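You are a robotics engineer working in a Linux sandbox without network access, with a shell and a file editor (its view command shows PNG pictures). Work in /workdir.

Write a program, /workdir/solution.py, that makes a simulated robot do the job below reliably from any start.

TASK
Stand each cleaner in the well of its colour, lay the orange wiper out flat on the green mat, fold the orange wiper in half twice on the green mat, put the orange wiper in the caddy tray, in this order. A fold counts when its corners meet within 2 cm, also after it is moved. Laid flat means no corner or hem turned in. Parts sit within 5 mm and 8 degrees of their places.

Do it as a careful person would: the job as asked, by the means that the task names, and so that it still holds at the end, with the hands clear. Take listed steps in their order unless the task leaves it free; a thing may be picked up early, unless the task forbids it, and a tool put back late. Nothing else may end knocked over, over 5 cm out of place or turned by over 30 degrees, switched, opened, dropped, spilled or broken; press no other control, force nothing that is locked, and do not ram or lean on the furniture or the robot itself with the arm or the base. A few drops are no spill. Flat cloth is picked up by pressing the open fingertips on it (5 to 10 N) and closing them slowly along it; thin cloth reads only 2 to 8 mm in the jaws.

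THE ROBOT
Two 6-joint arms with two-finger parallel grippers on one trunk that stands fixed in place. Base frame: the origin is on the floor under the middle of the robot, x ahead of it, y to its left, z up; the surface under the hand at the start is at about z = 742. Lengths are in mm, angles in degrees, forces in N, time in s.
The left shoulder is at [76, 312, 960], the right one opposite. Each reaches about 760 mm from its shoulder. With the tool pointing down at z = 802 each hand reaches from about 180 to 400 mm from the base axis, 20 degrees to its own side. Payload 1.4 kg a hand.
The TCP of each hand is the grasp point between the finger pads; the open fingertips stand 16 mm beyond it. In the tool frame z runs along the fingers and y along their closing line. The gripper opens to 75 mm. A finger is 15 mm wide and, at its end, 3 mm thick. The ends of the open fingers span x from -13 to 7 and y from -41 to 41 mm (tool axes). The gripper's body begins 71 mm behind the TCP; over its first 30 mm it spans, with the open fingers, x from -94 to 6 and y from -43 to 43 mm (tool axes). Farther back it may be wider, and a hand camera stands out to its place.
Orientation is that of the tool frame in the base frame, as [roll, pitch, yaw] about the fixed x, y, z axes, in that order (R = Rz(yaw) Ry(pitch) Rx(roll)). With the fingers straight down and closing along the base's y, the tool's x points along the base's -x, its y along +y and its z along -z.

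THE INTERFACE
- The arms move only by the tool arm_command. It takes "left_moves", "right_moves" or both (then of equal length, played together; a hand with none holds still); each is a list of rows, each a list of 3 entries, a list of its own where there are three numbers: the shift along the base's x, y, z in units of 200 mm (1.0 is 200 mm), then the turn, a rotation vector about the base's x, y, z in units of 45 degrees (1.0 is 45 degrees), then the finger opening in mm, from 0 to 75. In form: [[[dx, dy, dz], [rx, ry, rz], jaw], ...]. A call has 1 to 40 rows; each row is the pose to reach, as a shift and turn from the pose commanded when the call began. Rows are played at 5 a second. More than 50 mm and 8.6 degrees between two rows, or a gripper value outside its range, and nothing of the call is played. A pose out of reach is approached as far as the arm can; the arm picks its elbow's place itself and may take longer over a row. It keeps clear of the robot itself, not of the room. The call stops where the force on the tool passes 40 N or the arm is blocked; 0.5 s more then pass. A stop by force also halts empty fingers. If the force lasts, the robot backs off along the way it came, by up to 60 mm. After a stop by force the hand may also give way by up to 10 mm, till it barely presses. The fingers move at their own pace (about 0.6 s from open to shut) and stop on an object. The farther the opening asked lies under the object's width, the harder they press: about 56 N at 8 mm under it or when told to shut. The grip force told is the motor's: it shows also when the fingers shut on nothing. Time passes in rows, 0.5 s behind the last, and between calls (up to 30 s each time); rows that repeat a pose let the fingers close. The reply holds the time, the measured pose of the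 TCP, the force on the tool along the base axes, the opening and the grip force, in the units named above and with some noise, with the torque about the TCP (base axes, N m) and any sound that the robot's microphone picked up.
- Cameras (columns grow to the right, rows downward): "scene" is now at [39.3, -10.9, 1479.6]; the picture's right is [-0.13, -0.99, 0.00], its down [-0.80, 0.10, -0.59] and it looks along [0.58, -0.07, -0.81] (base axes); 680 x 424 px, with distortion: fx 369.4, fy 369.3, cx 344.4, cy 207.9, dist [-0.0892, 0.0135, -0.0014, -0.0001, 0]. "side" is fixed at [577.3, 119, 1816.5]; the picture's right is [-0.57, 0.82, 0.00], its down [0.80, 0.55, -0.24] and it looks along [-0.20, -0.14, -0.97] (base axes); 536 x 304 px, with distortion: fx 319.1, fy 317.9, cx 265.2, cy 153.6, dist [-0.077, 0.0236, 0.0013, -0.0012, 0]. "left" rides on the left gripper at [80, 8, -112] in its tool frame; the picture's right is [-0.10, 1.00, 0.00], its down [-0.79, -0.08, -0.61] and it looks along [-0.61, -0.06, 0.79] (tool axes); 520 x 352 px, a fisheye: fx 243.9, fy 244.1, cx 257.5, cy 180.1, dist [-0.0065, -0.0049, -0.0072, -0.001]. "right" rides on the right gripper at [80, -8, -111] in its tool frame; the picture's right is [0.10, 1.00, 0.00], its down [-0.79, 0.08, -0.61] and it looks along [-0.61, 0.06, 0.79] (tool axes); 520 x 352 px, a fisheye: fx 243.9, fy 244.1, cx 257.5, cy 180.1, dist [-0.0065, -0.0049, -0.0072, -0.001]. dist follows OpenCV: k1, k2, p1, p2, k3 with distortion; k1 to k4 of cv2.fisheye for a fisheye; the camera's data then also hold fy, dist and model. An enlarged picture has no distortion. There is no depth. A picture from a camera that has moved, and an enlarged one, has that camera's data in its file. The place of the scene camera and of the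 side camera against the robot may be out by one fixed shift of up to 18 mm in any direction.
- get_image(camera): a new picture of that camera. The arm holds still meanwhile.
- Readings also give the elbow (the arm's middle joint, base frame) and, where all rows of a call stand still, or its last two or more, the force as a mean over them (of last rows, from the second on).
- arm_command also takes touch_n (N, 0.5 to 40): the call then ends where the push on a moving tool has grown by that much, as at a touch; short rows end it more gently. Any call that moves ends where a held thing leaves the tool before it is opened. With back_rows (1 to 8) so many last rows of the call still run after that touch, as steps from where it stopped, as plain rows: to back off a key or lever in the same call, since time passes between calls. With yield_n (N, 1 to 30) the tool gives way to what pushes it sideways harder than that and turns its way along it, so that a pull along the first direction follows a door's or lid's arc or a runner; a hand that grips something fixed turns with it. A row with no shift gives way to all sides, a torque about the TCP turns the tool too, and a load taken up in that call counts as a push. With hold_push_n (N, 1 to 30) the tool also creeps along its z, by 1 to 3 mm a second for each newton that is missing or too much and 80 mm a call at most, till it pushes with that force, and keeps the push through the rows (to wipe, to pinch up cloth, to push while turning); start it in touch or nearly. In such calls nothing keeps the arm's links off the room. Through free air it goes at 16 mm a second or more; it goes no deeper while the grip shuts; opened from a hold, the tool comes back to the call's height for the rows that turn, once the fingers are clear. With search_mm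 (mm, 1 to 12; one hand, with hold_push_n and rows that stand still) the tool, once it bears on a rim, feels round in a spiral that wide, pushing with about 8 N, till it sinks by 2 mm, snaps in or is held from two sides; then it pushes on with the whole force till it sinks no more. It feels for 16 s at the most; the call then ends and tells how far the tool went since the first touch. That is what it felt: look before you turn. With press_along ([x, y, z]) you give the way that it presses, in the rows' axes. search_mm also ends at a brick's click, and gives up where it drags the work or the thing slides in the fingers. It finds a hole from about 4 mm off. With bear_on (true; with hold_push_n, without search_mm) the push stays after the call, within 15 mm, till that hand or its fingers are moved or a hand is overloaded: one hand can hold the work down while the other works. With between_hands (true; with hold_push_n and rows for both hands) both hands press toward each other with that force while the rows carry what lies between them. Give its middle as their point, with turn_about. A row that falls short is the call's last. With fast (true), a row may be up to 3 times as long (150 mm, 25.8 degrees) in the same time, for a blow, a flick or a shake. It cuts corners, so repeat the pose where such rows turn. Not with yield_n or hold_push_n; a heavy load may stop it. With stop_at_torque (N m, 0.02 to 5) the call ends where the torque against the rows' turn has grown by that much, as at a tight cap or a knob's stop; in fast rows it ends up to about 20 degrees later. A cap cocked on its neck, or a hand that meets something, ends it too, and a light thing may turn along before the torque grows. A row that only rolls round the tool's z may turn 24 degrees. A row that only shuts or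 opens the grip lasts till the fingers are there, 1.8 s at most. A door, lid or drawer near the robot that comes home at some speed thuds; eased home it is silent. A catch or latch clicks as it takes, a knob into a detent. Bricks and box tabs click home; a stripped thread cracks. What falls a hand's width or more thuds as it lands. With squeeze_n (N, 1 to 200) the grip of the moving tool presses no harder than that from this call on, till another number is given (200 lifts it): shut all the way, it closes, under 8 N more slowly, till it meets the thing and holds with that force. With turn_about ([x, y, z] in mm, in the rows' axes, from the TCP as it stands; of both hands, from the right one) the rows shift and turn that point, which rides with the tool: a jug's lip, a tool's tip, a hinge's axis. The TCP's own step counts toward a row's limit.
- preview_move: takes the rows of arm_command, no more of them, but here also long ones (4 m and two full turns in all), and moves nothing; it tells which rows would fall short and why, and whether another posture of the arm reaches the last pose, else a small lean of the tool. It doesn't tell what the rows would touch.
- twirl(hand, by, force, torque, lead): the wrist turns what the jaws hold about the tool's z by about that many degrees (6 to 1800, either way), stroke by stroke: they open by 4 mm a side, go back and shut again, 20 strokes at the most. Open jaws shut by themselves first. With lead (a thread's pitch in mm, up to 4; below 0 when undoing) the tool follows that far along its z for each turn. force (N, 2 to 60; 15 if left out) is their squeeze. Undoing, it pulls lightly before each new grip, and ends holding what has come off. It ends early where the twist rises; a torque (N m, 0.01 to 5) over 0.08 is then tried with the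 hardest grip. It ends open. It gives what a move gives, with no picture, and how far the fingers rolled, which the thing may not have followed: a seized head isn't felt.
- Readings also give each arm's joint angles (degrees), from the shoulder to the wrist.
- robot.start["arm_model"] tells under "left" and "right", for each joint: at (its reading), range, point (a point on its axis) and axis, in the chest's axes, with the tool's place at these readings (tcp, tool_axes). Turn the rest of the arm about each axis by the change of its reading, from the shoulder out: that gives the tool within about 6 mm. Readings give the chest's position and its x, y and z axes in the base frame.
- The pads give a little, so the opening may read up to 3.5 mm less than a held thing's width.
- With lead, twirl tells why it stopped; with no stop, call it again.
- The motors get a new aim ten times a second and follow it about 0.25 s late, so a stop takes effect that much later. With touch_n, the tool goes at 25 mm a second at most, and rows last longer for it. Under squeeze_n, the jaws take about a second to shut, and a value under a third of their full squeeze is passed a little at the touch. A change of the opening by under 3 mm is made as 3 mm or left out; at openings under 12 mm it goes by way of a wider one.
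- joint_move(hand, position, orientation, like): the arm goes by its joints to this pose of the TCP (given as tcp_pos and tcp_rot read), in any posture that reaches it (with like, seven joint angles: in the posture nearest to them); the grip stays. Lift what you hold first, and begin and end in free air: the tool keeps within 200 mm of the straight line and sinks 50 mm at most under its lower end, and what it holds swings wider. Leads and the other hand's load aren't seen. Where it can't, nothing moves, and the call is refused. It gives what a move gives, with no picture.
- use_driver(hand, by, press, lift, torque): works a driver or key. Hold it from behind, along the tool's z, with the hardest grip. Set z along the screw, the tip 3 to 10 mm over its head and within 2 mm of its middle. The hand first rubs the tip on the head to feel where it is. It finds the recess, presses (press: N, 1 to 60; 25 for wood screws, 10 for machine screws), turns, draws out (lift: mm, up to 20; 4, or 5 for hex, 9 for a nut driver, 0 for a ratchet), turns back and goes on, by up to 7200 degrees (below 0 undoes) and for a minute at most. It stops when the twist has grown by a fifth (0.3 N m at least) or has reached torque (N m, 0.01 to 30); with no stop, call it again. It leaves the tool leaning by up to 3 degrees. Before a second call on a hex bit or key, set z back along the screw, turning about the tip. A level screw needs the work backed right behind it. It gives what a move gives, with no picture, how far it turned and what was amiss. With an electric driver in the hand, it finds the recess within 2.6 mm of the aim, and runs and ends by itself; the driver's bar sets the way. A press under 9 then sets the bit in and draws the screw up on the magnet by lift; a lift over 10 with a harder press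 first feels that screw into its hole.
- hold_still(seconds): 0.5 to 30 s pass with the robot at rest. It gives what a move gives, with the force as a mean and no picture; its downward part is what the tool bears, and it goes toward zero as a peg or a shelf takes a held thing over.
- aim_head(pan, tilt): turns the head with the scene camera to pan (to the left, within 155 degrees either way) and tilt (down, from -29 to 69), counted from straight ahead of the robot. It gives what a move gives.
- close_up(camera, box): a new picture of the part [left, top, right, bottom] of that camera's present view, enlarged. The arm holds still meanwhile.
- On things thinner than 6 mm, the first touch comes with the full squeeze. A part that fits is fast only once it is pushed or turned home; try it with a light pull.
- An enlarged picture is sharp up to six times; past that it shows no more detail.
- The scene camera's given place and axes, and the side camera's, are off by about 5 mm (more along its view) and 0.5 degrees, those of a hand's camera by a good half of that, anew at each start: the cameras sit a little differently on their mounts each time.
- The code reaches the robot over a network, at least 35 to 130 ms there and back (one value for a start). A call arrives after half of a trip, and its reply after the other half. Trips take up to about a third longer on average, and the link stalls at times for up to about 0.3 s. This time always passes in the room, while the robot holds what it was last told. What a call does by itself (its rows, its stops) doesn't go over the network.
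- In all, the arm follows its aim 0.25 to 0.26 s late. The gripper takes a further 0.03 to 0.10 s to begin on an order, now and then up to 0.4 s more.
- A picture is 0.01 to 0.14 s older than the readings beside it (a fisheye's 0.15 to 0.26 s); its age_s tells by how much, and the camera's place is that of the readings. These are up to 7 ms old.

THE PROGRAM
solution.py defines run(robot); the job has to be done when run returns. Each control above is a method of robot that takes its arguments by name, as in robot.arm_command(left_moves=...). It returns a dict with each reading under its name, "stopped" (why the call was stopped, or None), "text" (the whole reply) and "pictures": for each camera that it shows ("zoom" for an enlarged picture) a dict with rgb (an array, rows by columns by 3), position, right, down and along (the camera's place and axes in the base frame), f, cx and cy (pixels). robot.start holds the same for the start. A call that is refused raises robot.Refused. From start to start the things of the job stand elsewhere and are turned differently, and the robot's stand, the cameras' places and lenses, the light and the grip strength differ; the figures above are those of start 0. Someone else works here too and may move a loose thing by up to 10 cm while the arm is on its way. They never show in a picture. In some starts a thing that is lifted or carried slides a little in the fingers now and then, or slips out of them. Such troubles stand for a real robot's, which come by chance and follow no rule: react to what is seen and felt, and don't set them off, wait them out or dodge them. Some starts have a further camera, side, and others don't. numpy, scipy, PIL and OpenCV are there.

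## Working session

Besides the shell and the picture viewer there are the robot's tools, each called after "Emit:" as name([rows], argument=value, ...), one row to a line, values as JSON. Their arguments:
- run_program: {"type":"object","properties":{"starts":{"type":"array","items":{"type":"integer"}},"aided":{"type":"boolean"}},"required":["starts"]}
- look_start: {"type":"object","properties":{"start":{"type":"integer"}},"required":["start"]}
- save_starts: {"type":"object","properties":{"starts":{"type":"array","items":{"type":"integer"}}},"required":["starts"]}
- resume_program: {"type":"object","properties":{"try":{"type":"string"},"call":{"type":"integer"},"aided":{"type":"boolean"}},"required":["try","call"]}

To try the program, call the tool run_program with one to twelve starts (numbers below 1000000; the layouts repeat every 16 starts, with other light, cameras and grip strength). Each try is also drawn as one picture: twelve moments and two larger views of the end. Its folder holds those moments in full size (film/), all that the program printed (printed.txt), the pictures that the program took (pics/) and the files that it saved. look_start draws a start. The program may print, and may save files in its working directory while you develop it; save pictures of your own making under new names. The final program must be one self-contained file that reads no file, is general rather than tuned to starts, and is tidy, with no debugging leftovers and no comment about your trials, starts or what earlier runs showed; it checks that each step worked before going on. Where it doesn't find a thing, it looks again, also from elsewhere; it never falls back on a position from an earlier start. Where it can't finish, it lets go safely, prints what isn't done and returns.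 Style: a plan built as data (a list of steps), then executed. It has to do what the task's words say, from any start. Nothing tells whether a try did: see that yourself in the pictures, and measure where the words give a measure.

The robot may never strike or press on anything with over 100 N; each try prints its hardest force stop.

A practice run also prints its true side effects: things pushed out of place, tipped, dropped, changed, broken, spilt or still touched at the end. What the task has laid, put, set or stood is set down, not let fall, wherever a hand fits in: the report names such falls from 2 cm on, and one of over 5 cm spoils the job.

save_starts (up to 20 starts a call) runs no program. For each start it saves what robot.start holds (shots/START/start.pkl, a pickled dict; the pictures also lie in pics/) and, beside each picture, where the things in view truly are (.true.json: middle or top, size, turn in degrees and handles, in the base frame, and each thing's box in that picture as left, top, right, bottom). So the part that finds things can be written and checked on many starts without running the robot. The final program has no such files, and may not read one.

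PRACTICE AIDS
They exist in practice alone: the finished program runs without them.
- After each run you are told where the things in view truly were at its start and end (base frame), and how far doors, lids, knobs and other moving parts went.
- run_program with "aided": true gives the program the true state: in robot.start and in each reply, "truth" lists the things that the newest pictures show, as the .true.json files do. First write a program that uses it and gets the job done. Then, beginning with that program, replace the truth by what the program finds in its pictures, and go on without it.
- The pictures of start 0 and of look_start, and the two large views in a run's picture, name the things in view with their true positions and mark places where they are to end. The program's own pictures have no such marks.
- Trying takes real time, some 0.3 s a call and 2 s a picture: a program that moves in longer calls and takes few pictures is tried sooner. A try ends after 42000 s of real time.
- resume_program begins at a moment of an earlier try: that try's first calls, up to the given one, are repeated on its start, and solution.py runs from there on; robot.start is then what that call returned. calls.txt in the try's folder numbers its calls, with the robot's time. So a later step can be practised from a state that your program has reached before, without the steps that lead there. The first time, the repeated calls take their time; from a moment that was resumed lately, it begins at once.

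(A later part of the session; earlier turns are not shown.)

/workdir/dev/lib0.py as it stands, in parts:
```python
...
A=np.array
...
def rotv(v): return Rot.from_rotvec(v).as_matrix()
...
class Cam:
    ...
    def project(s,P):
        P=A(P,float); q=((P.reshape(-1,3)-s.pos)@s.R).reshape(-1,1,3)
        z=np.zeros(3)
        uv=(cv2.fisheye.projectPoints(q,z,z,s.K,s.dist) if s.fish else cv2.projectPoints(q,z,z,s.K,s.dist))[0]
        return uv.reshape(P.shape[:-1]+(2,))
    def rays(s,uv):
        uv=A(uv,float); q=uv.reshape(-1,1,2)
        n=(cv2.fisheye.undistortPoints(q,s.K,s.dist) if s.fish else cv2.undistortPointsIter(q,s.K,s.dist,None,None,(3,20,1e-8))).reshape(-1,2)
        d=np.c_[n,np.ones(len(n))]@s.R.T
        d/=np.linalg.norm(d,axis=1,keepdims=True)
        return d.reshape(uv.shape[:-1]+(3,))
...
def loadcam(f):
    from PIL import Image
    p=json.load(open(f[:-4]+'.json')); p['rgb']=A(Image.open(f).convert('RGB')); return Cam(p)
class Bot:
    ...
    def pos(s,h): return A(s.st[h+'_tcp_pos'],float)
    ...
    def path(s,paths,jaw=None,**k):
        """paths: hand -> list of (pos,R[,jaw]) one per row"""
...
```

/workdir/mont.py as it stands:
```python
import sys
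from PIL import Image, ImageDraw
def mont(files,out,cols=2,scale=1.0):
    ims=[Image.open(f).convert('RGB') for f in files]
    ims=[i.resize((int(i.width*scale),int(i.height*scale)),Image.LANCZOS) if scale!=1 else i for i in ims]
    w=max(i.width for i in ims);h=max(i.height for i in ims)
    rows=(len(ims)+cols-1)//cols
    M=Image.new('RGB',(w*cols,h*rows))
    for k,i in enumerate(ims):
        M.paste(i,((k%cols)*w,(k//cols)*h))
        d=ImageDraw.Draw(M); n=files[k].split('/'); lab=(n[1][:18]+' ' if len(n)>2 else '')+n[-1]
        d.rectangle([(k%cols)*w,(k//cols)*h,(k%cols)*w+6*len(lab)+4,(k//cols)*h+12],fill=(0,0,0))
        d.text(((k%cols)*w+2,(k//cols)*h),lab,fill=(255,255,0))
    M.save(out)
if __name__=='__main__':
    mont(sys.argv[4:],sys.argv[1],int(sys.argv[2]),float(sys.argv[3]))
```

View /workdir/v/m.png

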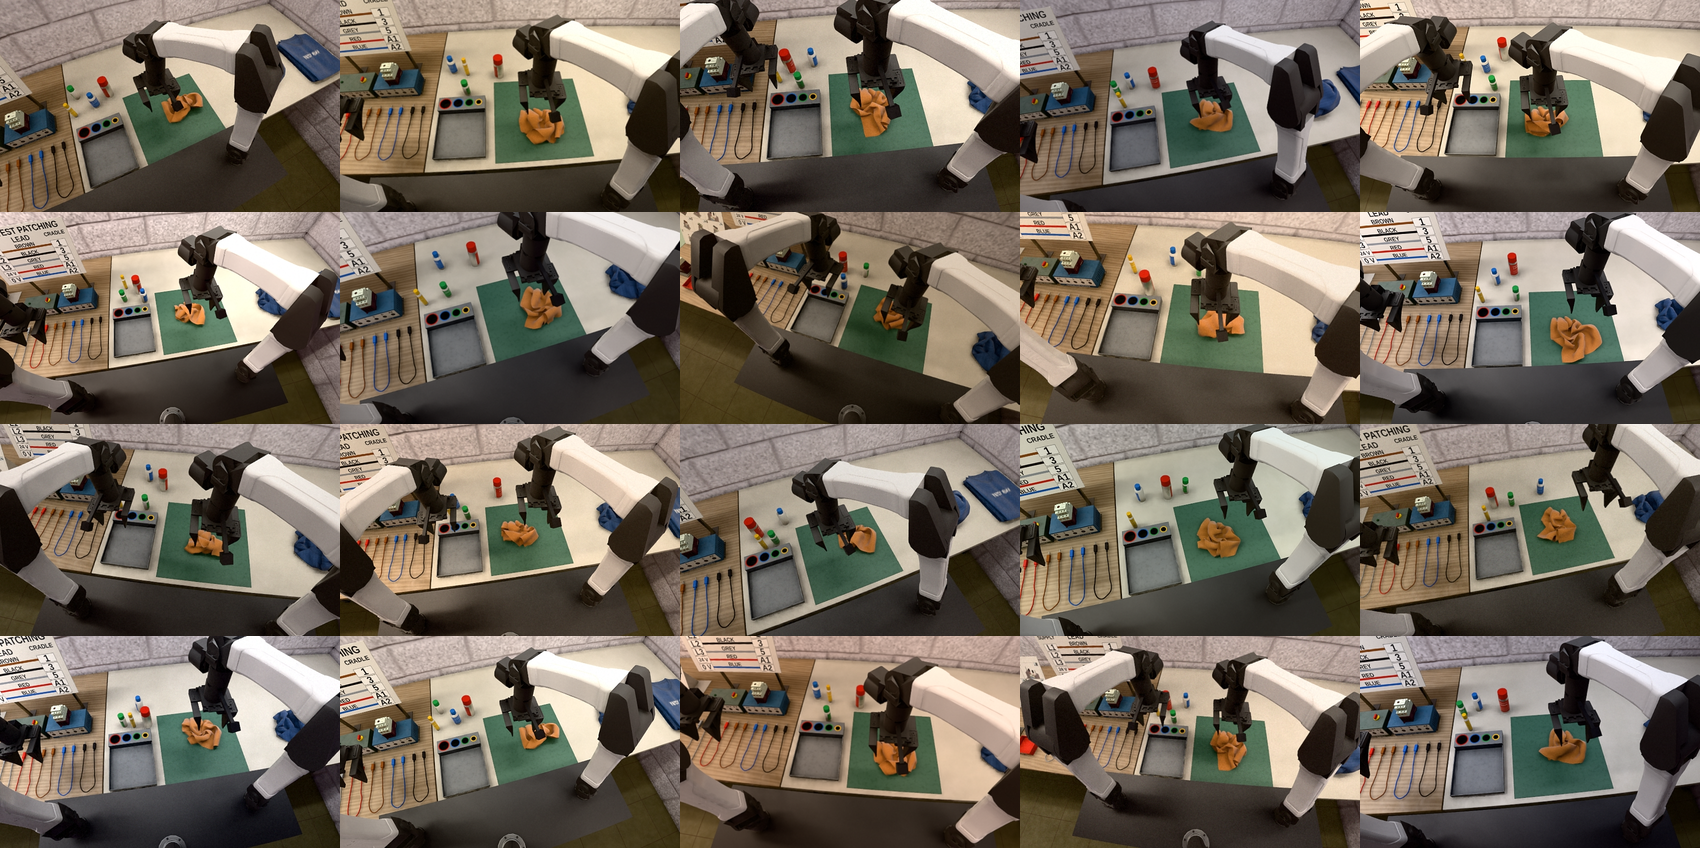

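```bash
cd /workdir; cat > dev/gm.py <<'EOF'
import sys; sys.path.insert(0,'dev')
from poseerr import *
from PIL import Image, ImageDraw
run='runs/003_start16'
log=pickle.load(open(run+'/log.pkl','rb')); fs=sorted(f for f in glob.glob(run+'/pics/*.png') if '/000_' not in f)
L={f.split('/')[-1][:-4]:(st,f) for (n,cam,st),f in zip(log,fs)}
def grid(name,corr,plane,out):
    st,f=L[name]; c=loadcam(f); c.pos+=corr[:3]; c.R=rotv(np.radians(corr[3:]))@c.R
    p=A(st['right_tcp_pos'])+[2.5,7,-3]; R=Rot.from_euler('xyz',st['right_tcp_rot'],degrees=True).as_matrix()@rotv(np.radians([1.1,-1.9,-1.2]))
    a,b=np.meshgrid(np.arange(-130,130,.4),np.arange(-220,40,.4))
    T=np.stack([a,np.full_like(a,plane[1]),b],-1) if plane[0]=='y' else np.stack([np.full_like(a,plane[1]),a,b],-1)
    uv=c.project(T@R.T+p).astype(np.float32); im=cv2.remap(c.rgb,uv[...,0],uv[...,1],cv2.INTER_CUBIC)
    im=(255*(im/255.)**.5).astype(np.uint8); I=Image.fromarray(im); d=ImageDraw.Draw(I)
    for x in range(-120,130,20): d.line([(x+130)/.4,0,(x+130)/.4,650],fill=(0,120,255) if x else (255,0,0)); d.text(((x+130)/.4+2,638),str(x),fill=(255,0,0))
    for z in range(-220,40,20): d.line([0,(z+220)/.4,650,(z+220)/.4],fill=(0,120,255) if z else (255,0,0)); d.text((0,(z+220)/.4),str(z),fill=(255,0,0))
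    I.save(out)
k=A([-.7,-.5,.4,-.8,-2.4,-.7])
grid('007_zoom',k,('y',40),'v/a.png'); grid('010_zoom',k,('x',-40),'v/b.png')
c=loadcam(L['006_left'][1]); I=Image.fromarray((255*(c.rgb/255.)**.5).astype(np.uint8)).crop((0,0,260,260)).resize((650,650),Image.LANCZOS); I.save('v/c.png')
EOF
python3 dev/gm.py; python3 mont.py v/m.png 3 .9 v/a.png v/b.png v/c.png
```

```text
(no output)
```

View /workdir/v/m.png

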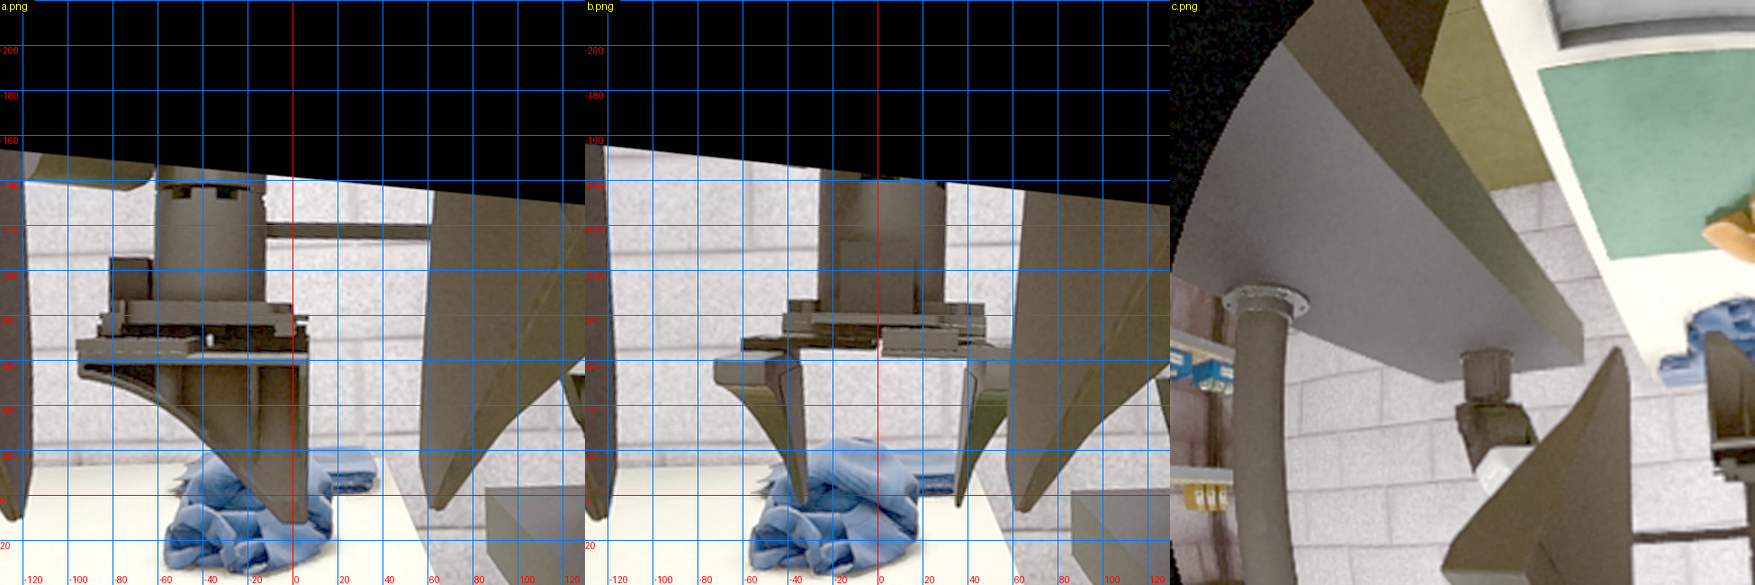

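```bash
cd /workdir; python3 - <<'EOF'
import sys; sys.path.insert(0,'dev')
from poseerr import *
np.set_printoptions(precision=1,suppress=True)
c=loadcam('runs/003_start16/pics/006_left.png'); k=A([-.7,-.5,.4,-.8,-2.4,-.7]); c.pos+=k[:3]; c.R=rotv(np.radians(k[3:]))@c.R
s=loadcam('runs/003_start16/pics/016_scene.png'); s.pos+=[10,-3,-18]; s.R=rotv(np.radians([-.1,.6,-.3]))@s.R
for x in np.arange(140,230,6.):
    u=s.project(A([x,0,740.])).round().astype(int); print(x,s.rgb[u[1],u[0]],end='; ')
print()
for uv in [(37.8,18.7),(183.6,160.9),(67.6,13.3),(183.6,144.4)]:
    d=c.rays(A(uv)); print(uv,[ (c.pos+d*(z-c.pos[2])/d[2]) for z in (800,830,860,890)])
print(s.pos)
EOF
```

```text
140.0 [77 72 65]; 146.0 [82 73 70]; 152.0 [78 74 67]; 158.0 [77 72 66]; 164.0 [81 74 69]; 170.0 [87 80 76]; 176.0 [77 73 69]; 182.0 [80 75 68]; 188.0 [90 84 77]; 194.0 [33 24  3]; 200.0 [35 25 10]; 206.0 [232 216 193]; 212.0 [232 214 194]; 218.0 [232 216 193]; 224.0 [110 120  98]; 
(37.8, 18.7) [array([ 98.9, 200.7, 800. ]), array([127.6, 218.7, 830. ]), array([156.3, 236.7, 860. ]), array([185. , 254.7, 890. ])]
(183.6, 160.9) [array([ 117.6, -671.3,  800. ]), array([ 143.8, -536.1,  830. ]), array([ 170., -401.,  860.]), array([ 196.2, -265.9,  890. ])]
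(67.6, 13.3) [array([139.6, 182.6, 800. ]), array([162.8, 203.1, 830. ]), array([186.1, 223.5, 860. ]), array([209.3, 243.9, 890. ])]
(183.6, 144.4) [array([ 168.3, -425.1,  800. ]), array([ 187.7, -323. ,  830. ]), array([ 207.1, -221. ,  860. ]), array([ 226.4, -118.9,  890. ])]
[  37.8  -12.2 1450.2]
```

```bash
mkdir -p /workdir/src; cd /workdir
cat > src/10_geometry.py <<'EOF'
"""Stand four cleaners in their wells, then spread, fold and stow a wiper.

Lengths are in mm and angles in degrees. Places are given in a frame that is
the robot's base frame as the scene camera sees it, levelled on the green mat.
"""
import itertools
from collections import namedtuple

import cv2
import numpy as np
from scipy import ndimage, optimize
from scipy.spatial.transform import Rotation

HANDS = ("left", "right")
OTHER = {"left": "right", "right": "left"}
SIDE = {"left": 1.0, "right": -1.0}
UP = np.array([0.0, 0.0, 1.0])

MAT_Z, MAT_SIZE = 742.0, 376.0
TABLE_Z = 740.0
WIPER_SIZE = 300.0
FINGERTIP = np.array([0.0, 0.0, 14.0])

Pose = namedtuple("Pose", "pos rot")


class Trouble(Exception):
    """A step did not work out."""


# ---------------------------------------------------------------- geometry

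def vec(*parts):
    return np.hstack(parts).astype(float)


def length(v):
    return np.linalg.norm(v, axis=-1)


def unit(v):
    return v / np.maximum(length(v), 1e-9)[..., None]


def heading(v):
    return np.degrees(np.arctan2(v[..., 1], v[..., 0]))


def toward(angle):
    angle = np.radians(angle)
    return np.stack([np.cos(angle), np.sin(angle)], axis=-1)


def leftward(v):
    return np.stack([-v[..., 1], v[..., 0]], axis=-1)


def wrap(angle, period=360.0):
    return (angle + period / 2) % period - period / 2


def at_height(xy, z):
    xy = np.asarray(xy, float)[..., :2]
    return np.concatenate([xy, np.broadcast_to(z, xy.shape[:-1])[..., None]], axis=-1)


def turn(rotvec):
    return Rotation.from_rotvec(rotvec, degrees=True).as_matrix()


def turn_between(start, end):
    return Rotation.from_matrix(end @ start.T).as_rotvec(degrees=True)


def tool(azimuth, lean):
    """Tool axes with a level closing line and the fingers leaning toward azimuth."""
    angles = np.stack(np.broadcast_arrays(azimuth, np.negative(lean)), axis=-1)
    return Rotation.from_euler("ZY", angles, degrees=True).as_matrix() * [-1.0, 1.0, -1.0]


def tip_pose(point, rot):
    """The pose that puts the fingertips at a point."""
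    return Pose(point - rot @ FINGERTIP, rot)


def shifted(pose, shift):
    return Pose(pose.pos + shift, pose.rot)


def between(start, end, share):
    return Pose(start.pos + share * (end.pos - start.pos),
                turn(share * turn_between(start.rot, end.rot)) @ start.rot)


# --------------------------------------------------------- arm and gripper

def arm_base(hand):
    return vec(60.0, 300.0 * SIDE[hand])


def joint_room(hand, pos, rot):
    """Degrees left to the nearest joint limit at these poses; below 0 if out of reach."""
    upper_arm, forearm, forearm_bend = 264.0, np.hypot(245.0, 60.0), np.degrees(np.arctan2(60.0, 245.0))
    wrist = pos - rot @ vec(44.0, 0.0, 166.3) - vec(arm_base(hand), 960.0)
    swing = heading(wrist)
    ahead, across = at_height(toward(swing), 0.0), at_height(leftward(toward(swing)), 0.0)
    fingers = rot[..., 2]
    pitch = -np.arctan2(np.sum(fingers * ahead, -1), -fingers[..., 2])
    yaw = np.degrees(np.arcsin(np.clip(np.sum(fingers * across, -1), -1, 1)))
    hinge = ahead * np.cos(pitch)[..., None] - UP * np.sin(pitch)[..., None]
    roll = np.degrees(np.arctan2(np.sum(hinge * rot[..., 1], -1), -np.sum(hinge * rot[..., 0], -1)))
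    out = length(wrist[..., :2]) - 20.0 + 74.0 * np.sin(pitch)
    rise = wrist[..., 2] + 74.0 * np.cos(pitch)
    span = np.hypot(out, rise)
    bend = np.arccos(np.clip((span ** 2 - upper_arm ** 2 - forearm ** 2) / (2 * upper_arm * forearm), -1, 1))
    shoulder = np.degrees(np.arctan2(out, rise)
                          - np.arctan2(forearm * np.sin(bend), upper_arm + forearm * np.cos(bend)))
    elbow = np.degrees(bend) + forearm_bend
    flex = np.degrees(pitch) + 180.0 - shoulder - elbow
    return np.min([110 - abs(swing), shoulder + 60, 118 - shoulder, np.degrees(bend) - 12, 170 - elbow,
                   88 - abs(flex), 70 - abs(yaw), 118 - abs(roll)], axis=0)


def gripper_points(opening):
    """Points on the surface of the hand, in the tool frame."""
    points = []
    for z, back, thick in ((15, -8, 3), (5, -13, 4), (-5, -21, 7), (-16, -30, 10), (-28, -41, 15),
                           (-39, -55, 22), (-48, -72, 29), (-55, -95, 31), (-70, -95, 31)):
        for x in np.linspace(back, 7, 2 + int(-back / 14)):
            points += [(x, side * (opening / 2 + out), z)
                       for side in (-1, 1) for out in np.linspace(0, thick, 2 + thick // 16)]
    points += itertools.product(np.linspace(-94, 6, 8), np.linspace(-46, 46, 7), (-64, -88))
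    for z in (-105, -125, -145, -170, -200, -240):
        points += [(*(vec(-44, 0) + 32 * toward(angle)), z) for angle in range(0, 360, 30)]
    points += itertools.product((-120, -95), (-30, 0, 30), (-138, -170, -200))
    points += [(x, 0, -118) for x in range(0, 70, 14)]
    points += itertools.product((66, 84, 102), (-22, 0, 22), (-102, -120, -138))
    return np.array(points, float)


class Post(namedtuple("Post", "centre radius top")):
    """An upright cylinder that stands on the table."""

    def distance(self, points):
        return outside(length(points[..., :2] - self.centre) - self.radius, points[..., 2] - self.top)


class Block(namedtuple("Block", "centre yaw half bottom top")):
    """An upright box."""

    def distance(self, points):
        axis, offset = toward(self.yaw), points[..., :2] - self.centre
        flat = outside(abs(offset @ axis) - self.half[0], abs(offset @ leftward(axis)) - self.half[1])
        return outside(flat, np.maximum(points[..., 2] - self.top, self.bottom - points[..., 2]))


def outside(a, b):
    return np.hypot(np.maximum(a, 0), np.maximum(b, 0)) + np.minimum(np.maximum(a, b), 0)


def clearance(pos, rot, points, obstacles):
    """The least distance from tool points at these poses to the obstacles."""
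    cloud = points @ np.swapaxes(rot, -1, -2) + pos[..., None, :]
    return np.min([thing.distance(cloud).min(axis=-1) for thing in obstacles], axis=0)


ROBOT_SHELF = Block(vec(0, 0), 0.0, (168.0, 410.0), 805.0, 863.0)
EOF
cat > src/20_rig.py <<'EOF'


# ------------------------------------------------------- cameras and motion

class Picture:
    """A picture together with the place and lens of its camera."""

    def __init__(self, data):
        self.rgb = data["rgb"]
        self.pos = np.array(data["position"], float)
        axes = np.array([data["right"], data["down"], data["along"]], float).T
        self.rot = Rotation.from_matrix(axes).as_matrix()
        self.lens = np.array([[data["f"], 0, data["cx"]], [0, data.get("fy", data["f"]), data["cy"]], [0, 0, 1.0]])
        self.dist = np.array(data["dist"], float) if "dist" in data else np.zeros(5)
        self.fisheye = data.get("model") == "fisheye"
        self.size = vec(self.rgb.shape[1], self.rgb.shape[0])

    def pixels(self, points):
        x, y, z = np.moveaxis((np.asarray(points, float) - self.pos) @ self.rot, -1, 0)
        if self.fisheye:
            off = np.maximum(np.hypot(x, y), 1e-9)
            angle = np.minimum(np.arctan2(off, z), 1.3)
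            scale = angle * np.polyval(vec(self.dist[::-1], 1), angle ** 2) / off
            x, y = x * scale, y * scale
        else:
            k1, k2, p1, p2, k3 = self.dist
            x, y = x / np.maximum(z, 1e-3), y / np.maximum(z, 1e-3)
            r2 = x * x + y * y
            scale = np.polyval([k3, k2, k1, 1], np.minimum(r2, 2.5))
            x, y = (x * scale + 2 * p1 * x * y + p2 * (r2 + 2 * x * x),
                    y * scale + 2 * p2 * x * y + p1 * (r2 + 2 * y * y))
        return np.stack([x, y], axis=-1) * self.lens.diagonal()[:2] + self.lens[:2, 2]

    def rays(self, pixels):
        pixels = np.asarray(pixels, float)
        flat = pixels.reshape(-1, 1, 2)
        if self.fisheye:
            plane = cv2.fisheye.undistortPoints(flat, self.lens, self.dist)
        else:
            plane = cv2.undistortPointsIter(flat, self.lens, self.dist, None, None, (3, 20, 1e-6))
        return unit(at_height(plane.reshape(pixels.shape), 1.0)) @ self.rot.T

    def places(self, pixels, z):
        """Where the rays through these pixels come down to height z."""
        return strike(self.pos, self.rays(pixels), z)

    def inside(self, pixels, margin=0):
        return np.all((pixels >= margin) & (pixels <= self.size - 1 - margin), axis=-1)


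def strike(origin, rays, z):
    return origin[:2] + rays[..., :2] * ((z - origin[2]) / np.minimum(rays[..., 2], -1e-3))[..., None]


def sample(image, pixels):
    """Interpolated values of an image at any array of pixel places."""
    if image.ndim == 3:
        return np.stack([sample(image[..., k], pixels) for k in range(image.shape[2])], axis=-1)
    return ndimage.map_coordinates(image, [pixels[..., 1], pixels[..., 0]], np.float32, order=1, mode="nearest")


class Rig:
    """The robot, with the corrections found for its hands and its scene camera."""

    def __init__(self, robot):
        self.robot = robot
        self.state = dict(robot.start)
        self.jaw = {hand: min(75.0, self.state[hand + "_width"]) for hand in HANDS}
        self.offset = {name: np.zeros(3) for name in HANDS + ("scene",)}
        self.twist = {name: np.eye(3) for name in HANDS + ("scene",)}
        self.lenses = dict(robot.start["pictures"])
        self.mounts = {}
        for hand in HANDS:
            pose, picture = self.pose(hand), Picture(self.lenses[hand])
            self.mounts[hand] = Pose((picture.pos - pose.pos) @ pose.rot, pose.rot.T @ picture.rot)

    def call(self, control, **arguments):
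        try:
            reply = getattr(self.robot, control)(**arguments)
        except self.robot.Refused as refusal:
            raise Trouble(f"{control} was refused: {refusal}") from None
        self.state.update(reply)
        return reply

    def pose(self, hand):
        rot = Rotation.from_euler("xyz", self.state[hand + "_tcp_rot"], degrees=True).as_matrix()
        return Pose(self.state[hand + "_tcp_pos"] + self.offset[hand], rot @ self.twist[hand])

    def tip(self, hand):
        pose = self.pose(hand)
        return pose.pos + pose.rot @ FINGERTIP

    def width(self, hand):
        return self.state[hand + "_width"]

    def room(self, hand, pos, rot):
        return joint_room(hand, pos - self.offset[hand], rot @ self.twist[hand].T)

    def placed(self, camera, data):
        picture = Picture(data)
        if camera == "scene":
            picture.pos = picture.pos + self.offset[camera]
            picture.rot = self.twist[camera] @ picture.rot
        else:
            pose, mount = self.pose(camera), self.mounts[camera]
            view = data["position"], Picture(data).rot
            change = pose.rot @ self.twist[camera] @ pose.rot.T
            read = pose.pos - self.offset[camera]
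            picture.pos = pose.pos + change @ (picture.pos - read)
            picture.rot = change @ picture.rot
        return picture

    def look(self, camera):
        self.lenses[camera] = self.call("get_image", camera=camera)["pictures"][camera]
        return self.placed(camera, self.lenses[camera])

    def view(self, camera):
        """The geometry of a camera's whole view as it is now, without a new picture."""
        picture = self.placed(camera, self.lenses[camera])
        if camera != "scene":
            pose, mount = self.pose(camera), self.mounts[camera]
            picture.pos, picture.rot = pose.pos + pose.rot @ mount.pos, pose.rot @ mount.rot
        return picture

    def look_at(self, camera, points):
        """An enlarged picture that takes in these points."""
        view = self.view(camera)
        pixels = np.clip(view.pixels(points).reshape(-1, 2), 0, view.size)
        middle = (pixels.min(axis=0) + pixels.max(axis=0)) / 2
        half = np.minimum(np.maximum(np.ptp(pixels, axis=0) / 2 + 2, view.size / 12), view.size / 2)
        middle = np.clip(middle, half, view.size - half)
        box = [int(edge) for edge in vec(middle - half, middle + half)]
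        return self.placed(camera, self.call("close_up", camera=camera, box=box)["pictures"]["zoom"])

    def wait(self, seconds):
        self.call("hold_still", seconds=seconds)

    def play(self, tracks, jaws=None, **options):
        """Play one pose a row for each hand in tracks; tell why the motion stopped, if it did."""
        count = len(next(iter(tracks.values())))
        openings = {hand: np.broadcast_to((jaws or {}).get(hand, self.jaw[hand]), count) for hand in tracks}
        origin = {hand: self.pose(hand) for hand in tracks}
        for part in np.array_split(np.arange(count), -(-count // 40)):
            moves = {hand + "_moves": [[((track[k].pos - origin[hand].pos) / 200).tolist(),
                                        (turn_between(origin[hand].rot, track[k].rot) / 45).tolist(),
                                        float(openings[hand][k])] for k in part]
                     for hand, track in tracks.items()}
            stopped = self.call("arm_command", **moves, **options)["stopped"]
            for hand, track in tracks.items():
                origin[hand], self.jaw[hand] = track[part[-1]], float(openings[hand][part[-1]])
            if stopped:
                return stopped
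        return None

    def move(self, routes, step=42.0, jaws=None, **options):
        """Lead the hands through their waypoints together, at up to step mm a row."""
        routes = {hand: [self.pose(hand)] + (route if isinstance(route, list) else [route])
                  for hand, route in routes.items()}
        legs = np.max([[max(length(b.pos - a.pos) / step, length(turn_between(a.rot, b.rot)) / 8.0, 1e-3)
                        for a, b in zip(route, route[1:])] for route in routes.values()], axis=0)
        ends = np.cumsum(vec(0, legs))
        pace = np.ones(int(np.ceil(ends[-1])) + (1 if ends[-1] > 2 else 0))
        pace[[0, -1]] = 0.5
        marks = np.interp(np.cumsum(pace) / pace.sum() * ends[-1], ends, np.arange(len(ends)))
        leg = np.minimum(marks.astype(int), len(legs) - 1)
        tracks = {hand: [between(route[k], route[k + 1], mark - k) for k, mark in zip(leg, marks)]
                  for hand, route in routes.items()}
        return self.play(tracks, jaws, **options)

    def grip(self, jaws, rows=1, **options):
        """Move only the fingers, evenly over so many rows."""
        return self.play({hand: [self.pose(hand)] * rows for hand in jaws},
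                         {hand: np.linspace(self.jaw[hand], jaw, rows + 1)[1:] for hand, jaw in jaws.items()},
                         **options)
EOF
cat > src/30_vision.py <<'EOF'


# ------------------------------------------------------------------- seeing

# Hue from, hue to and least saturation.
COLOURS = {"mat": (80, 185, 0.12), "orange": (15, 36, 0.5), "red": (-15, 15, 0.6), "blue": (195, 235, 0.45),
           "green": (105, 160, 0.48), "yellow": (35.5, 58, 0.52)}


def hsv(rgb):
    shape = rgb.shape
    return cv2.cvtColor(np.float32(rgb).reshape(-1, 1, 3) / 255, cv2.COLOR_RGB2HSV).reshape(shape)


def coloured(rgb, colour):
    low, high, saturation = COLOURS[colour]
    hue, sat, value = np.moveaxis(hsv(rgb), -1, 0)
    return (abs(wrap(hue - (low + high) / 2)) < (high - low) / 2) & (sat > saturation) & (value > 0.14)


def mask_of(picture, colour):
    smooth = cv2.GaussianBlur(np.float32(picture.rgb), (0, 0), 0.8)
    return ndimage.binary_opening(coloured(smooth, colour))


def largest(mask):
    labels, count = ndimage.label(mask)
    return labels == 1 + np.argmax(np.bincount(labels.ravel(), minlength=count + 2)[1:])


def outline(mask):
    contours = cv2.findContours(np.uint8(mask), cv2.RETR_EXTERNAL, cv2.CHAIN_APPROX_NONE)[0]
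    return max(contours, key=len)[:, 0].astype(float) if contours else np.zeros((0, 2))


def mat_border(picture):
    """Pixels on the line between the mat and the bare table."""
    border = outline(largest(mask_of(picture, "mat")))
    if len(border) < 100:
        return border[:0]
    normal = leftward(unit(np.roll(border, -3, axis=0) - np.roll(border, 3, axis=0)))
    across = border[:, None] + normal[:, None] * np.arange(-4, 4.1, 0.25)[:, None]
    rgb = sample(picture.rgb, across)
    grey = rgb.mean(axis=-1)
    dark, light = grey[:, :4].mean(axis=1), grey[:, -4:].mean(axis=1)
    good = (light > dark + 35) & (rgb[:, -1, 2] > 0.72 * light) & picture.inside(border, 5)
    share = np.clip((grey - dark[:, None]) / np.maximum(light - dark, 1)[:, None], 0, 1)
    return (border + normal * (4.125 - 0.25 * share.sum(axis=1))[:, None])[good]


def mat_misfit(origin, rays, centre, yaw):
    """By what angle, in mrad, each ray misses the border of the mat."""
    place = strike(origin, rays, MAT_Z)
    offset, axis = place - centre, toward(yaw)
    miss = np.maximum(abs(offset @ axis), abs(offset @ leftward(axis))) - MAT_SIZE / 2
    return 1000 * miss / length(at_height(place, MAT_Z) - origin)


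def robust_fit(misfit, start, scales):
    for scale in scales:
        start = optimize.least_squares(misfit, start, loss="soft_l1", f_scale=scale).x
    return start
EOF
cat > src/40_bench.py <<'EOF'


# ---------------------------------------------------------------- the bench

class Bench:
    """What is known about the things on the table, and the ways to find out."""

    def __init__(self, rig):
        self.rig = rig
        self.mat, self.mat_yaw = None, 0.0

    def on_mat(self, ahead, left):
        axis = toward(self.mat_yaw)
        return self.mat + np.multiply.outer(ahead, axis) + np.multiply.outer(left, leftward(axis))

    def park(self, *hands):
        """Raise the hands and draw them aside, out of the scene camera's way."""
        rig, routes = self.rig, {}
        for hand in hands:
            now = rig.pose(hand)
            rest = Pose(vec(250, 500 * SIDE[hand], 1010), tool(35 * SIDE[hand], 15))
            routes[hand] = [shifted(now, UP * np.clip(950 - now.pos[2], 0, 200)), rest]
        rig.move(routes, jaws=dict.fromkeys(hands, 75))

    def find_mat(self):
        """Turn the head to the mat, find its place and level the scene camera on it."""
        rig = self.rig
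        picture = Picture(rig.lenses["scene"])
        for pan in (None, 0, -35, 35):
            if pan is not None:
                rig.call("aim_head", pan=pan, tilt=58)
                picture = rig.look("scene")
            border = mat_border(picture)
            if len(border) > 100:
                break
        else:
            raise Trouble("the green mat is not to be seen")
        rough = np.median(picture.places(border, MAT_Z), axis=0)
        rig.call("aim_head", pan=float(heading(rough + [100, 100])), tilt=58)
        picture = rig.look("scene")
        rays = picture.rays(mat_border(picture))
        centre, _, yaw = cv2.minAreaRect(np.float32(strike(picture.pos, rays, MAT_Z)))

        def misfit(x):
            miss = mat_misfit(picture.pos + UP * x[3], rays @ turn(vec(x[4:], 0)).T, x[:2], x[2])
            return vec(miss, x[3] / 30, x[4:] * 3)

        x = robust_fit(misfit, vec(centre, wrap(yaw, 90), 0, 0, 0), (10, 1))
        if np.median(abs(misfit(x))) > 1.5:
            raise Trouble("the green mat does not have the outline it should")
        self.mat, self.mat_yaw = x[:2], x[2]
        rig.offset["scene"], rig.twist["scene"] = UP * x[3], turn(vec(x[4:], 0))

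    def true_hands(self):
        """Find how far each hand lies from its readings, by its camera's views of the mat."""
        rig = self.rig
        for hand in HANDS:
            azimuth = heading(self.mat - arm_base(hand))
            shots = []
            for back, z, swing, lean in ((110, 990, 0, 12), (150, 900, -30 * SIDE[hand], 30)):
                spot = self.mat - back * toward(azimuth + swing)
                rig.move({hand: Pose(at_height(spot, z), tool(azimuth + swing, lean))}, jaws={hand: 0})
                picture, pose = rig.look(hand), rig.pose(hand)
                shots.append((pose, (picture.pos - pose.pos) @ pose.rot, picture.rays(mat_border(picture)) @ pose.rot))

            def misfit(x):
                misses = [mat_misfit(pose.pos + x[:3] + pose.rot @ turn(x[3:]) @ eye,
                                     rays @ (pose.rot @ turn(x[3:])).T, self.mat, self.mat_yaw)
                          for pose, eye, rays in shots]
                return vec(*misses, x[:3] / 5, x[3:])

            x = robust_fit(misfit, np.zeros(6), (40, 5))
            self.report = (hand, x.round(1), np.median(abs(misfit(x))).round(1)); print(self.report)
            rig.offset[hand], rig.twist[hand] = x[:3], turn(x[3:])
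            self.park(hand)
EOF
cat > build.sh <<'EOF'
#!/bin/bash
# ./build.sh [extra files appended]  -> solution.py ; also dev/sol.py (sources only, importable)
cd /workdir; cat src/*.py > dev/sol.py; cat src/*.py "$@" > solution.py; python3 -c "import ast;ast.parse(open('solution.py').read())"
EOF
chmod +x build.sh; ./build.sh; cd dev; python3 - <<'EOF'
from sol import *
import pickle
np.set_printoptions(precision=1,suppress=True,linewidth=200)
log=pickle.load(open('../runs/003_start0/log.pkl','rb'))
for n,cam,st in log[1:40:4]:
    for h in HANDS:
        R=Rotation.from_euler('xyz',st[h+'_tcp_rot'],degrees=True).as_matrix()
        print(h,joint_room(h,np.array(st[h+'_tcp_pos']),R).round(1),st[h+'_joint angles'],end=' | ')
    print()
print(len(gripper_points(30)), tool(np.array([0,10.]),np.array([20.,20])).shape)
for s in range(16):
    st=pickle.load(open(f'../shots/{s}/start.pkl','rb')); p=Picture(st['pictures']['scene']); b=mat_border(p); print(len(b),np.median(p.places(b,742),axis=0),np.abs(p.pixels(at_height(p.places(b,742),742.))-b).max().round(3),end='; ')
p=Picture(st['pictures']['right']); b=mat_border(p); print(len(b),np.abs(p.pixels(at_height(p.places(b,742),742.))-b).max())
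EOF
```

```text
left 25.6 [3.3, -7.6, 0.0, 111.9, 62.4, 46.7, -71.3] | right 12.3 [37.2, 27.5, 0.0, 76.6, 75.6, 90.1, 36.9] | 
left 25.6 [3.3, -7.6, 0.0, 111.9, 62.4, 46.7, -71.3] | right 13.1 [46.7, 27.5, 0.0, 78.1, 74.8, 90.1, -42.8] | 
left 8.7 [-18.9, 5.7, 0.0, 94.2, 79.4, 89.3, -19.6] | right 7.4 [19.3, 7.2, 0.0, 92.0, 80.7, 90.5, 19.8] | 
left 8.7 [-18.9, 5.7, 0.0, 94.2, 79.4, 89.3, -19.6] | right 21.9 [0.0, 21.9, 0.0, 77.1, 66.1, 94.8, 18.7] | 
left 8.7 [-18.9, 5.7, 0.0, 94.2, 79.4, 89.3, -19.6] | right 10.8 [23.0, 23.9, 0.0, 69.5, 77.2, 93.2, 22.1] | 
left 8.7 [-18.9, 5.7, 0.0, 94.2, 79.4, 89.3, -19.6] | right 23.3 [20.4, 37.4, 0.0, 77.4, 64.7, 89.9, 19.6] | 
left 16.7 [41.0, 34.4, 0.0, 54.6, 71.2, 90.2, 1.7] | right 8.1 [-17.6, 1.1, 0.0, 98.5, 80.0, 90.4, -17.1] | 
left 13.6 [42.1, 45.1, 0.0, 39.3, 65.7, 90.7, 1.1] | right 8.1 [-17.6, 1.1, 0.0, 98.5, 80.0, 90.4, -17.1] | 
left 18.7 [41.6, 32.9, 0.0, 56.9, 69.3, 91.1, 2.0] | right 8.1 [-17.6, 1.1, 0.0, 98.5, 80.0, 90.4, -17.1] | 
left 18.1 [41.5, 33.5, 0.0, 55.9, 69.9, 90.2, 0.8] | right 8.1 [-17.6, 1.1, 0.0, 98.5, 80.0, 90.4, -17.1] | 
462 (2, 3, 3)
550 [308.5 -85.4] 0.0; 330 [ 398.1 -123.1] 0.0; 355 [ 320.3 -144.1] 0.0; 416 [ 447.3 -127.1] 0.0; 264 [398.4 -62.2] 0.0; 543 [298.3 -72.9] 0.0; 377 [390.  -25.2] 0.0; 476 [310.4 -75.9] 0.0; 311 [ 389.  -226.9] 0.0; 572 [ 309.2 -177.1] 0.0; 264 [388.1 -28.3] 0.0; 346 [383.8  63.5] 0.0; 312 [388.8  86. ] 0.0; 353 [398.5 -76.8] 0.0; 565 [295.8 -34.7] 0.0; 550 [324.4 -88.5] 0.0; 708 9.947598300641403e-14
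```

```bash
cd /workdir; python3 - <<'EOF'
s=open('src/20_rig.py').read()
s=s.replace('''            view = data["position"], Picture(data).rot
''','').replace('''            pose, mount = self.pose(camera), self.mounts[camera]
            change =''','''            pose = self.pose(camera)
            change =''')
open('src/20_rig.py','w').write(s)
s=open('src/40_bench.py').read()
s=s.replace('''        self.mat, self.mat_yaw = None, 0.0
''','''        self.mat, self.mat_yaw = None, 0.0
        self.fixtures = []
''')
s=s.replace("            self.report = (hand, x.round(1), np.median(abs(misfit(x))).round(1)); print(self.report)\n","            LOG(hand, x.round(1), np.median(abs(misfit(x))).round(1))\n")
open('src/40_bench.py','w').write(s)
EOF
cat > dev/devtools.py <<'EOF'


# ================================================================ DEV ONLY
import pickle as _pickle, time as _time, os as _os
from PIL import Image as _Image
np.set_printoptions(precision=1, suppress=True, linewidth=200)
_DEV = dict(n=0, rig=None, t0=_time.time(), pics=0)
def LOG(*a):
    rig = _DEV['rig']
    with open('dev.log', 'a') as f:
        print(f"[{_DEV['n']} t{rig.state['t']:.0f}]" if rig else '', *[round(float(x), 1) if isinstance(x, (float, np.floating)) else x for x in a], file=f)
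def TRUTH(name):
    return _DEV.setdefault('truth', {}).get(name)
def CLOTH(tag=''):
    t = TRUTH('orange wiper')
    if t: LOG(tag, 'CLOTH', np.array(t['own_corners']).astype(int).tolist(), 'top', t['top_z'], 'open', str(t['lies_open']))
    return t
def HAND(h, tag=''):
    rig = _DEV['rig']; s = rig.state
    LOG(tag, h, 'tip', rig.tip(h), 'az', heading(-rig.pose(h).rot[:, 0]), 'lean', np.degrees(np.arcsin(-rig.pose(h).rot[2, 0])), 'F', s[h + '_ft_force'], 'w', s[h + '_width'], s[h + '_gripper_force'])
def SHOT(pic, tag, marks=(), lines=(), extra=None):
    _os.makedirs('my', exist_ok=True); _DEV['pics'] += 1
    name = f"my/{_DEV['pics']:03d}_{tag}"
    im = np.ascontiguousarray(pic.rgb.copy())
    for l in lines:
        cv2.polylines(im, [np.int32(pic.pixels(l).round())], False, (0, 255, 255), 1)
    for m in marks:
        cv2.drawMarker(im, tuple(int(v) for v in pic.pixels(np.asarray(m, float)).round()), (0, 0, 255), cv2.MARKER_CROSS, 9, 1)
    _Image.fromarray(im).save(name + '.jpg', quality=88)
    rig = _DEV['rig']
    _pickle.dump(dict(pic={k: v for k, v in pic.__dict__.items() if k != 'rgb'}, png=cv2.imencode('.png', pic.rgb)[1], truth=dict(_DEV.get('truth', {})), n=_DEV['n'],
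                      poses={h: tuple(rig.pose(h)) for h in HANDS}, widths={h: rig.width(h) for h in HANDS}, extra=extra), open(name + '.pkl', 'wb'))
_call = Rig.call
def _devcall(self, control, **k):
    _DEV['rig'] = self
    for t in self.state.get('truth', []): _DEV.setdefault('truth', {})[t['name']] = t
    r = _call(self, control, **k); _DEV['n'] += 1
    for t in r.get('truth', []): _DEV.setdefault('truth', {})[t['name']] = t
    if r.get('stopped'): LOG('  stop:', r['stopped'][:150])
    known = ('t:', 'left', 'right', 'chest', 'head pan', 'taken', 'stopped')
    odd = [l for l in r['text'].split('\n') if l and not l.startswith(known) and 'it has an f' not in l]
    if odd: LOG('  text:', ' | '.join(odd)[:300])
    return r
Rig.call = _devcall
EOF
cat > src/60_cloth.py <<'EOF'


# ---------------------------------------------------------------- the wiper

class Wiper:
    """Handling of the orange wiper."""

    def __init__(self, bench):
        self.bench, self.rig = bench, bench.rig

    def outline(self, tag="outline"):
        """The wiper's outline on the table, anticlockwise, a point every 2 mm."""
        area = at_height(self.bench.on_mat(vec(-230, -230, 260, 260), vec(-330, 240, -330, 240)), MAT_Z)
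        picture = self.rig.look_at("scene", area)
        border = picture.places(outline(largest(mask_of(picture, "orange"))), MAT_Z + 3)
        if len(border) < 40:
            raise Trouble("the wiper is not to be seen")
        border = ndimage.gaussian_filter1d(border, 1.0, axis=0, mode="wrap")
        if cv2.contourArea(np.float32(border), True) < 0:
            border = border[::-1]
        closed = np.vstack([border, border[:1]])
        walked = np.cumsum(vec(0, length(np.diff(closed, axis=0))))
        steps = np.arange(0, walked[-1], 2.0)
        border = np.stack([np.interp(steps, walked, closed[:, k]) for k in (0, 1)], axis=-1)
        SHOT(picture, tag, marks=TRUTH('orange wiper')['own_corners'] if TRUTH('orange wiper') else [], extra=dict(border=border, mat=self.bench.mat)); CLOTH(tag)
        return border

    def stance(self, hand, points, azimuth, play=90, opening=40, leaning=0):
        """The tool axes, nearest to those wished for, with which the fingertips reach all points."""
        azimuths, leans = np.meshgrid(np.arange(-180, 180, 5.0), np.arange(-30, 76, 5.0))
        off = abs(wrap(azimuths - azimuth, 180))
        azimuths, leans, off = (a[off <= play] for a in (azimuths, leans, off))
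        rots = tool(azimuths, leans)
        pos = np.array(points)[:, None] - rots @ FINGERTIP
        room = self.rig.room(hand, pos, rots).min(axis=0)
        cost = off + 0.7 * abs(leans - leaning) + 2 * np.maximum(15 - room, 0)
        body = gripper_points(opening)
        for k in sorted(np.flatnonzero(room > 4), key=cost.__getitem__):
            floor = (pos[:, k, 2, None] + body[body[:, 2] < -35] @ rots[k][2]).min() - MAT_Z
            if min(floor, clearance(pos[:, k], rots[k], body, self.bench.fixtures).min()) > 12:
                return rots[k]
        raise Trouble(f"the {hand} hand cannot reach {np.round(points[0])}")

    def aloft(self, hand, point, azimuth=None):
        """An easy pose with the fingertips at a point in the air."""
        if azimuth is None:
            azimuth = heading(point[:2] - arm_base(hand))
        leans = np.arange(0, 91, 2.0)
        rots = tool(azimuth, leans)
        room = self.rig.room(hand, point - rots @ FINGERTIP, rots)
        return tip_pose(point, rots[np.argmax(np.minimum(room, 12))])

    def pinch(self, spots, opening=34, push=6):
        """Press the open fingertips on the cloth and shut them; spots gives place and tool axes for each hand."""
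        rig = self.rig
        poses = {hand: tip_pose(at_height(spot, MAT_Z + 2), rot) for hand, (spot, rot) in spots.items()}
        rig.move({hand: [between(rig.pose(hand), shifted(pose, 100 * UP), 0)._replace(pos=at_height(rig.pose(hand).pos, max(rig.pose(hand).pos[2], 850))),
                         shifted(pose, 100 * UP), shifted(pose, 25 * UP)] for hand, pose in poses.items()},
                 jaws=dict.fromkeys(spots, opening))
        rig.move({hand: shifted(pose, 2 * UP) for hand, pose in poses.items()}, step=12)
        for hand in spots: HAND(hand, f'down {spots[hand][0]}')
        rig.play({hand: [rig.pose(hand)] * 10 for hand in spots},
                 dict.fromkeys(spots, vec([opening] * 3, np.linspace(opening, 0, 6), 0)),
                 hold_push_n=push, press_along=[0, 0, -1])
        for hand in spots: HAND(hand, 'shut')
        rig.move({hand: shifted(rig.pose(hand), 30 * UP) for hand in spots}, step=20)
        for hand in spots: HAND(hand, 'up')
        return all(rig.width(hand) > 0.5 for hand in spots)

    def let_go(self, *hands):
        rig = self.rig
        rig.grip(dict.fromkeys(hands, 30), rows=2)
        rig.move({hand: shifted(rig.pose(hand), 90 * UP) for hand in hands}, step=30)
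EOF
cat > dev/expA.py <<'EOF'

def setup(robot):
    rig = Rig(robot); bench = Bench(rig); w = Wiper(bench)
    bench.park(*HANDS); bench.find_mat(); LOG('mat', bench.mat, bench.mat_yaw, rig.offset['scene'], TRUTH('green mat')['top'])
    d = bench.mat - TRUTH('green mat')['top'][:2]
    bench.fixtures = [ROBOT_SHELF, Block(bench.on_mat(-35, 325), 0, (131, 100), 740, 778), Post(bench.on_mat(65, 250), 10, 854)]
    for n in ('contact cleaner can', 'alcohol bottle', 'swab tube', 'grease pen'):
        t = TRUTH(n)
        if t: bench.fixtures.append(Post(vec(t['centre'][:2]) + d, t['size'][0] / 2, t['foot_top_z'][1]))
    bench.true_hands()
    return rig, bench, w

def inward(border, k, span=15):
    a, b = border[(k + span) % len(border)] - border[k], border[k - span] - border[k]
    return unit(leftward(unit(a) - unit(b)))

def trail(rig, bench, w, tag):
    start = bench.on_mat(-25, 165)
    watch = Pose(at_height(bench.on_mat(-70, 470), 960), tool(-82, 58))
    here = rig.tip('right')
    rig.move({'right': [w.aloft('right', at_height(here, 950)), w.aloft('right', at_height((here[:2] + start) / 2, 1120)), w.aloft('right', at_height(start, 1205))],
              'left': [between(rig.pose('left'), watch, s) for s in (.3, .7, 1)]})
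    rig.wait(1)
    p = rig.look('left'); t = CLOTH('hang'); SHOT(p, tag + '_hang', marks=t['own_corners']); HAND('right', 'hang')
    low = min(c[2] for c in t['own_corners']); L = rig.tip('right')[2] - low
    way = -leftward(toward(bench.mat_yaw))
    pts = [(0, L + 20), (125, L - 30)]
    run = min((L - 55) / .85, 310)
    pts += [(125 + run * s, L - 30 - run * s * .85) for s in (.5, 1)]
    rig.move({'right': w.aloft('right', at_height(start, MAT_Z + L + 20))})
    rig.move({'right': [w.aloft('right', at_height(start + way * a, MAT_Z + z)) for a, z in pts[1:]]}, step=30)
    HAND('right', 'dragged')

def run(robot):
    try: run2(robot)
    except Trouble as e: LOG('TROUBLE', e); print(e)

def run2(robot):
    rig, bench, w = setup(robot)
    b = w.outline('heap'); c = b.mean(0); k = np.argmax(length(b - c) - .5 * np.maximum(b[:, 0] - c[0], 0))
    spot = b[k] + unit(c - b[k]) * 22
    if not w.pinch({'right': (spot, w.stance('right', [at_height(spot, 744)], heading(c - b[k])))}): raise Trouble('miss1')
    trail(rig, bench, w, 's1')
    rig.move({'right': w.aloft('right', at_height(rig.tip('right') + [0, -15, 0], 765))}); w.let_go('right'); bench.park('right')
    b = w.outline('s1'); k = np.argmax(b[:, 1]); n = inward(b, k); spot = b[k] + n * 20
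    if not w.pinch({'right': (spot, w.stance('right', [at_height(spot, 744)], heading(n)))}): raise Trouble('miss2')
    trail(rig, bench, w, 's2')
    b = w.outline('s2'); k = np.argmax(b[:, 1])
    opts = []
    for sgn in (1, -1):
        j = (k + sgn * 40) % len(b); chord = b[j] - b[k]
        opts.append((length(chord) + 2 * abs(chord[0]), j, leftward(unit(chord * sgn))))
    _, j, n = max(opts, key=lambda o: o[0]); spot = b[j] + n * 14
    if not w.pinch({'left': (spot, w.stance('left', [at_height(spot, 744)], heading(n)))}): raise Trouble('miss3')
    def pair(x, y, gap, z): return {h: w.aloft(h, at_height(bench.on_mat(x, y + SIDE[h] * gap / 2), z), -SIDE[h] * 45) for h in HANDS}
    def path(lst): 
        P = [pair(*a) for a in lst]; return {h: [p[h] for p in P] for h in HANDS}
    rig.move(path([(0, -100, 300, 950), (100, 0, 320, 1060)]))
    st = rig.move(path([(100, 0, 410, 1060)]), step=6, touch_n=12); gap = length(rig.tip('left') - rig.tip('right')); LOG('gap', gap); HAND('left'); HAND('right')
    gap -= 8
    rig.move(path([(130, 0, gap, 1030)])); rig.wait(1)
    p = rig.look('scene'); SHOT(p, 's3_hang'); t = CLOTH('s3hang'); L = 1030 - min(c[2] for c in t['own_corners'])
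    rig.move(path([(130, 0, gap, 742 + L + 15), (30, 0, gap, 742 + L - 30), (-150, 0, gap, 742 + L - 30 - 170), (-160, 0, gap, 765)]), step=30)
    w.let_go('left'); bench.park('left')
    b = w.outline('s3')
    line = unit(vec(0, 1)); k = np.argmax(b[:, 0]); n = inward(b, k); spot = b[k] + n * 20
    if not w.pinch({'left': (spot, w.stance('left', [at_height(spot, 744)], heading(n)))}): raise Trouble('miss4')
    rig.move(path([(0, 0, 230, 950), (120, 0, 240, 1080)]))
    st = rig.move(path([(120, 0, 320, 1080)]), step=6, touch_n=12); gap = length(rig.tip('left') - rig.tip('right')); LOG('gap', gap); HAND('left'); HAND('right')
    gap -= 8
    rig.move(path([(190, 0, gap, 1060)])); rig.wait(1)
    p = rig.look('scene'); SHOT(p, 's4_hang'); t = CLOTH('s4hang'); L = 1060 - min(c[2] for c in t['own_corners'])
    rig.move(path([(190, 0, gap, 742 + L + 5), (120, 0, gap, 742 + L - 30), (0, 0, gap, 742 + L / 2), (-130, 0, gap, 752)]), step=30)
    w.let_go(*HANDS); bench.park(*HANDS); w.outline('s4')
EOF
./build.sh dev/devtools.py dev/expA.py
```

```text
(no output)
```

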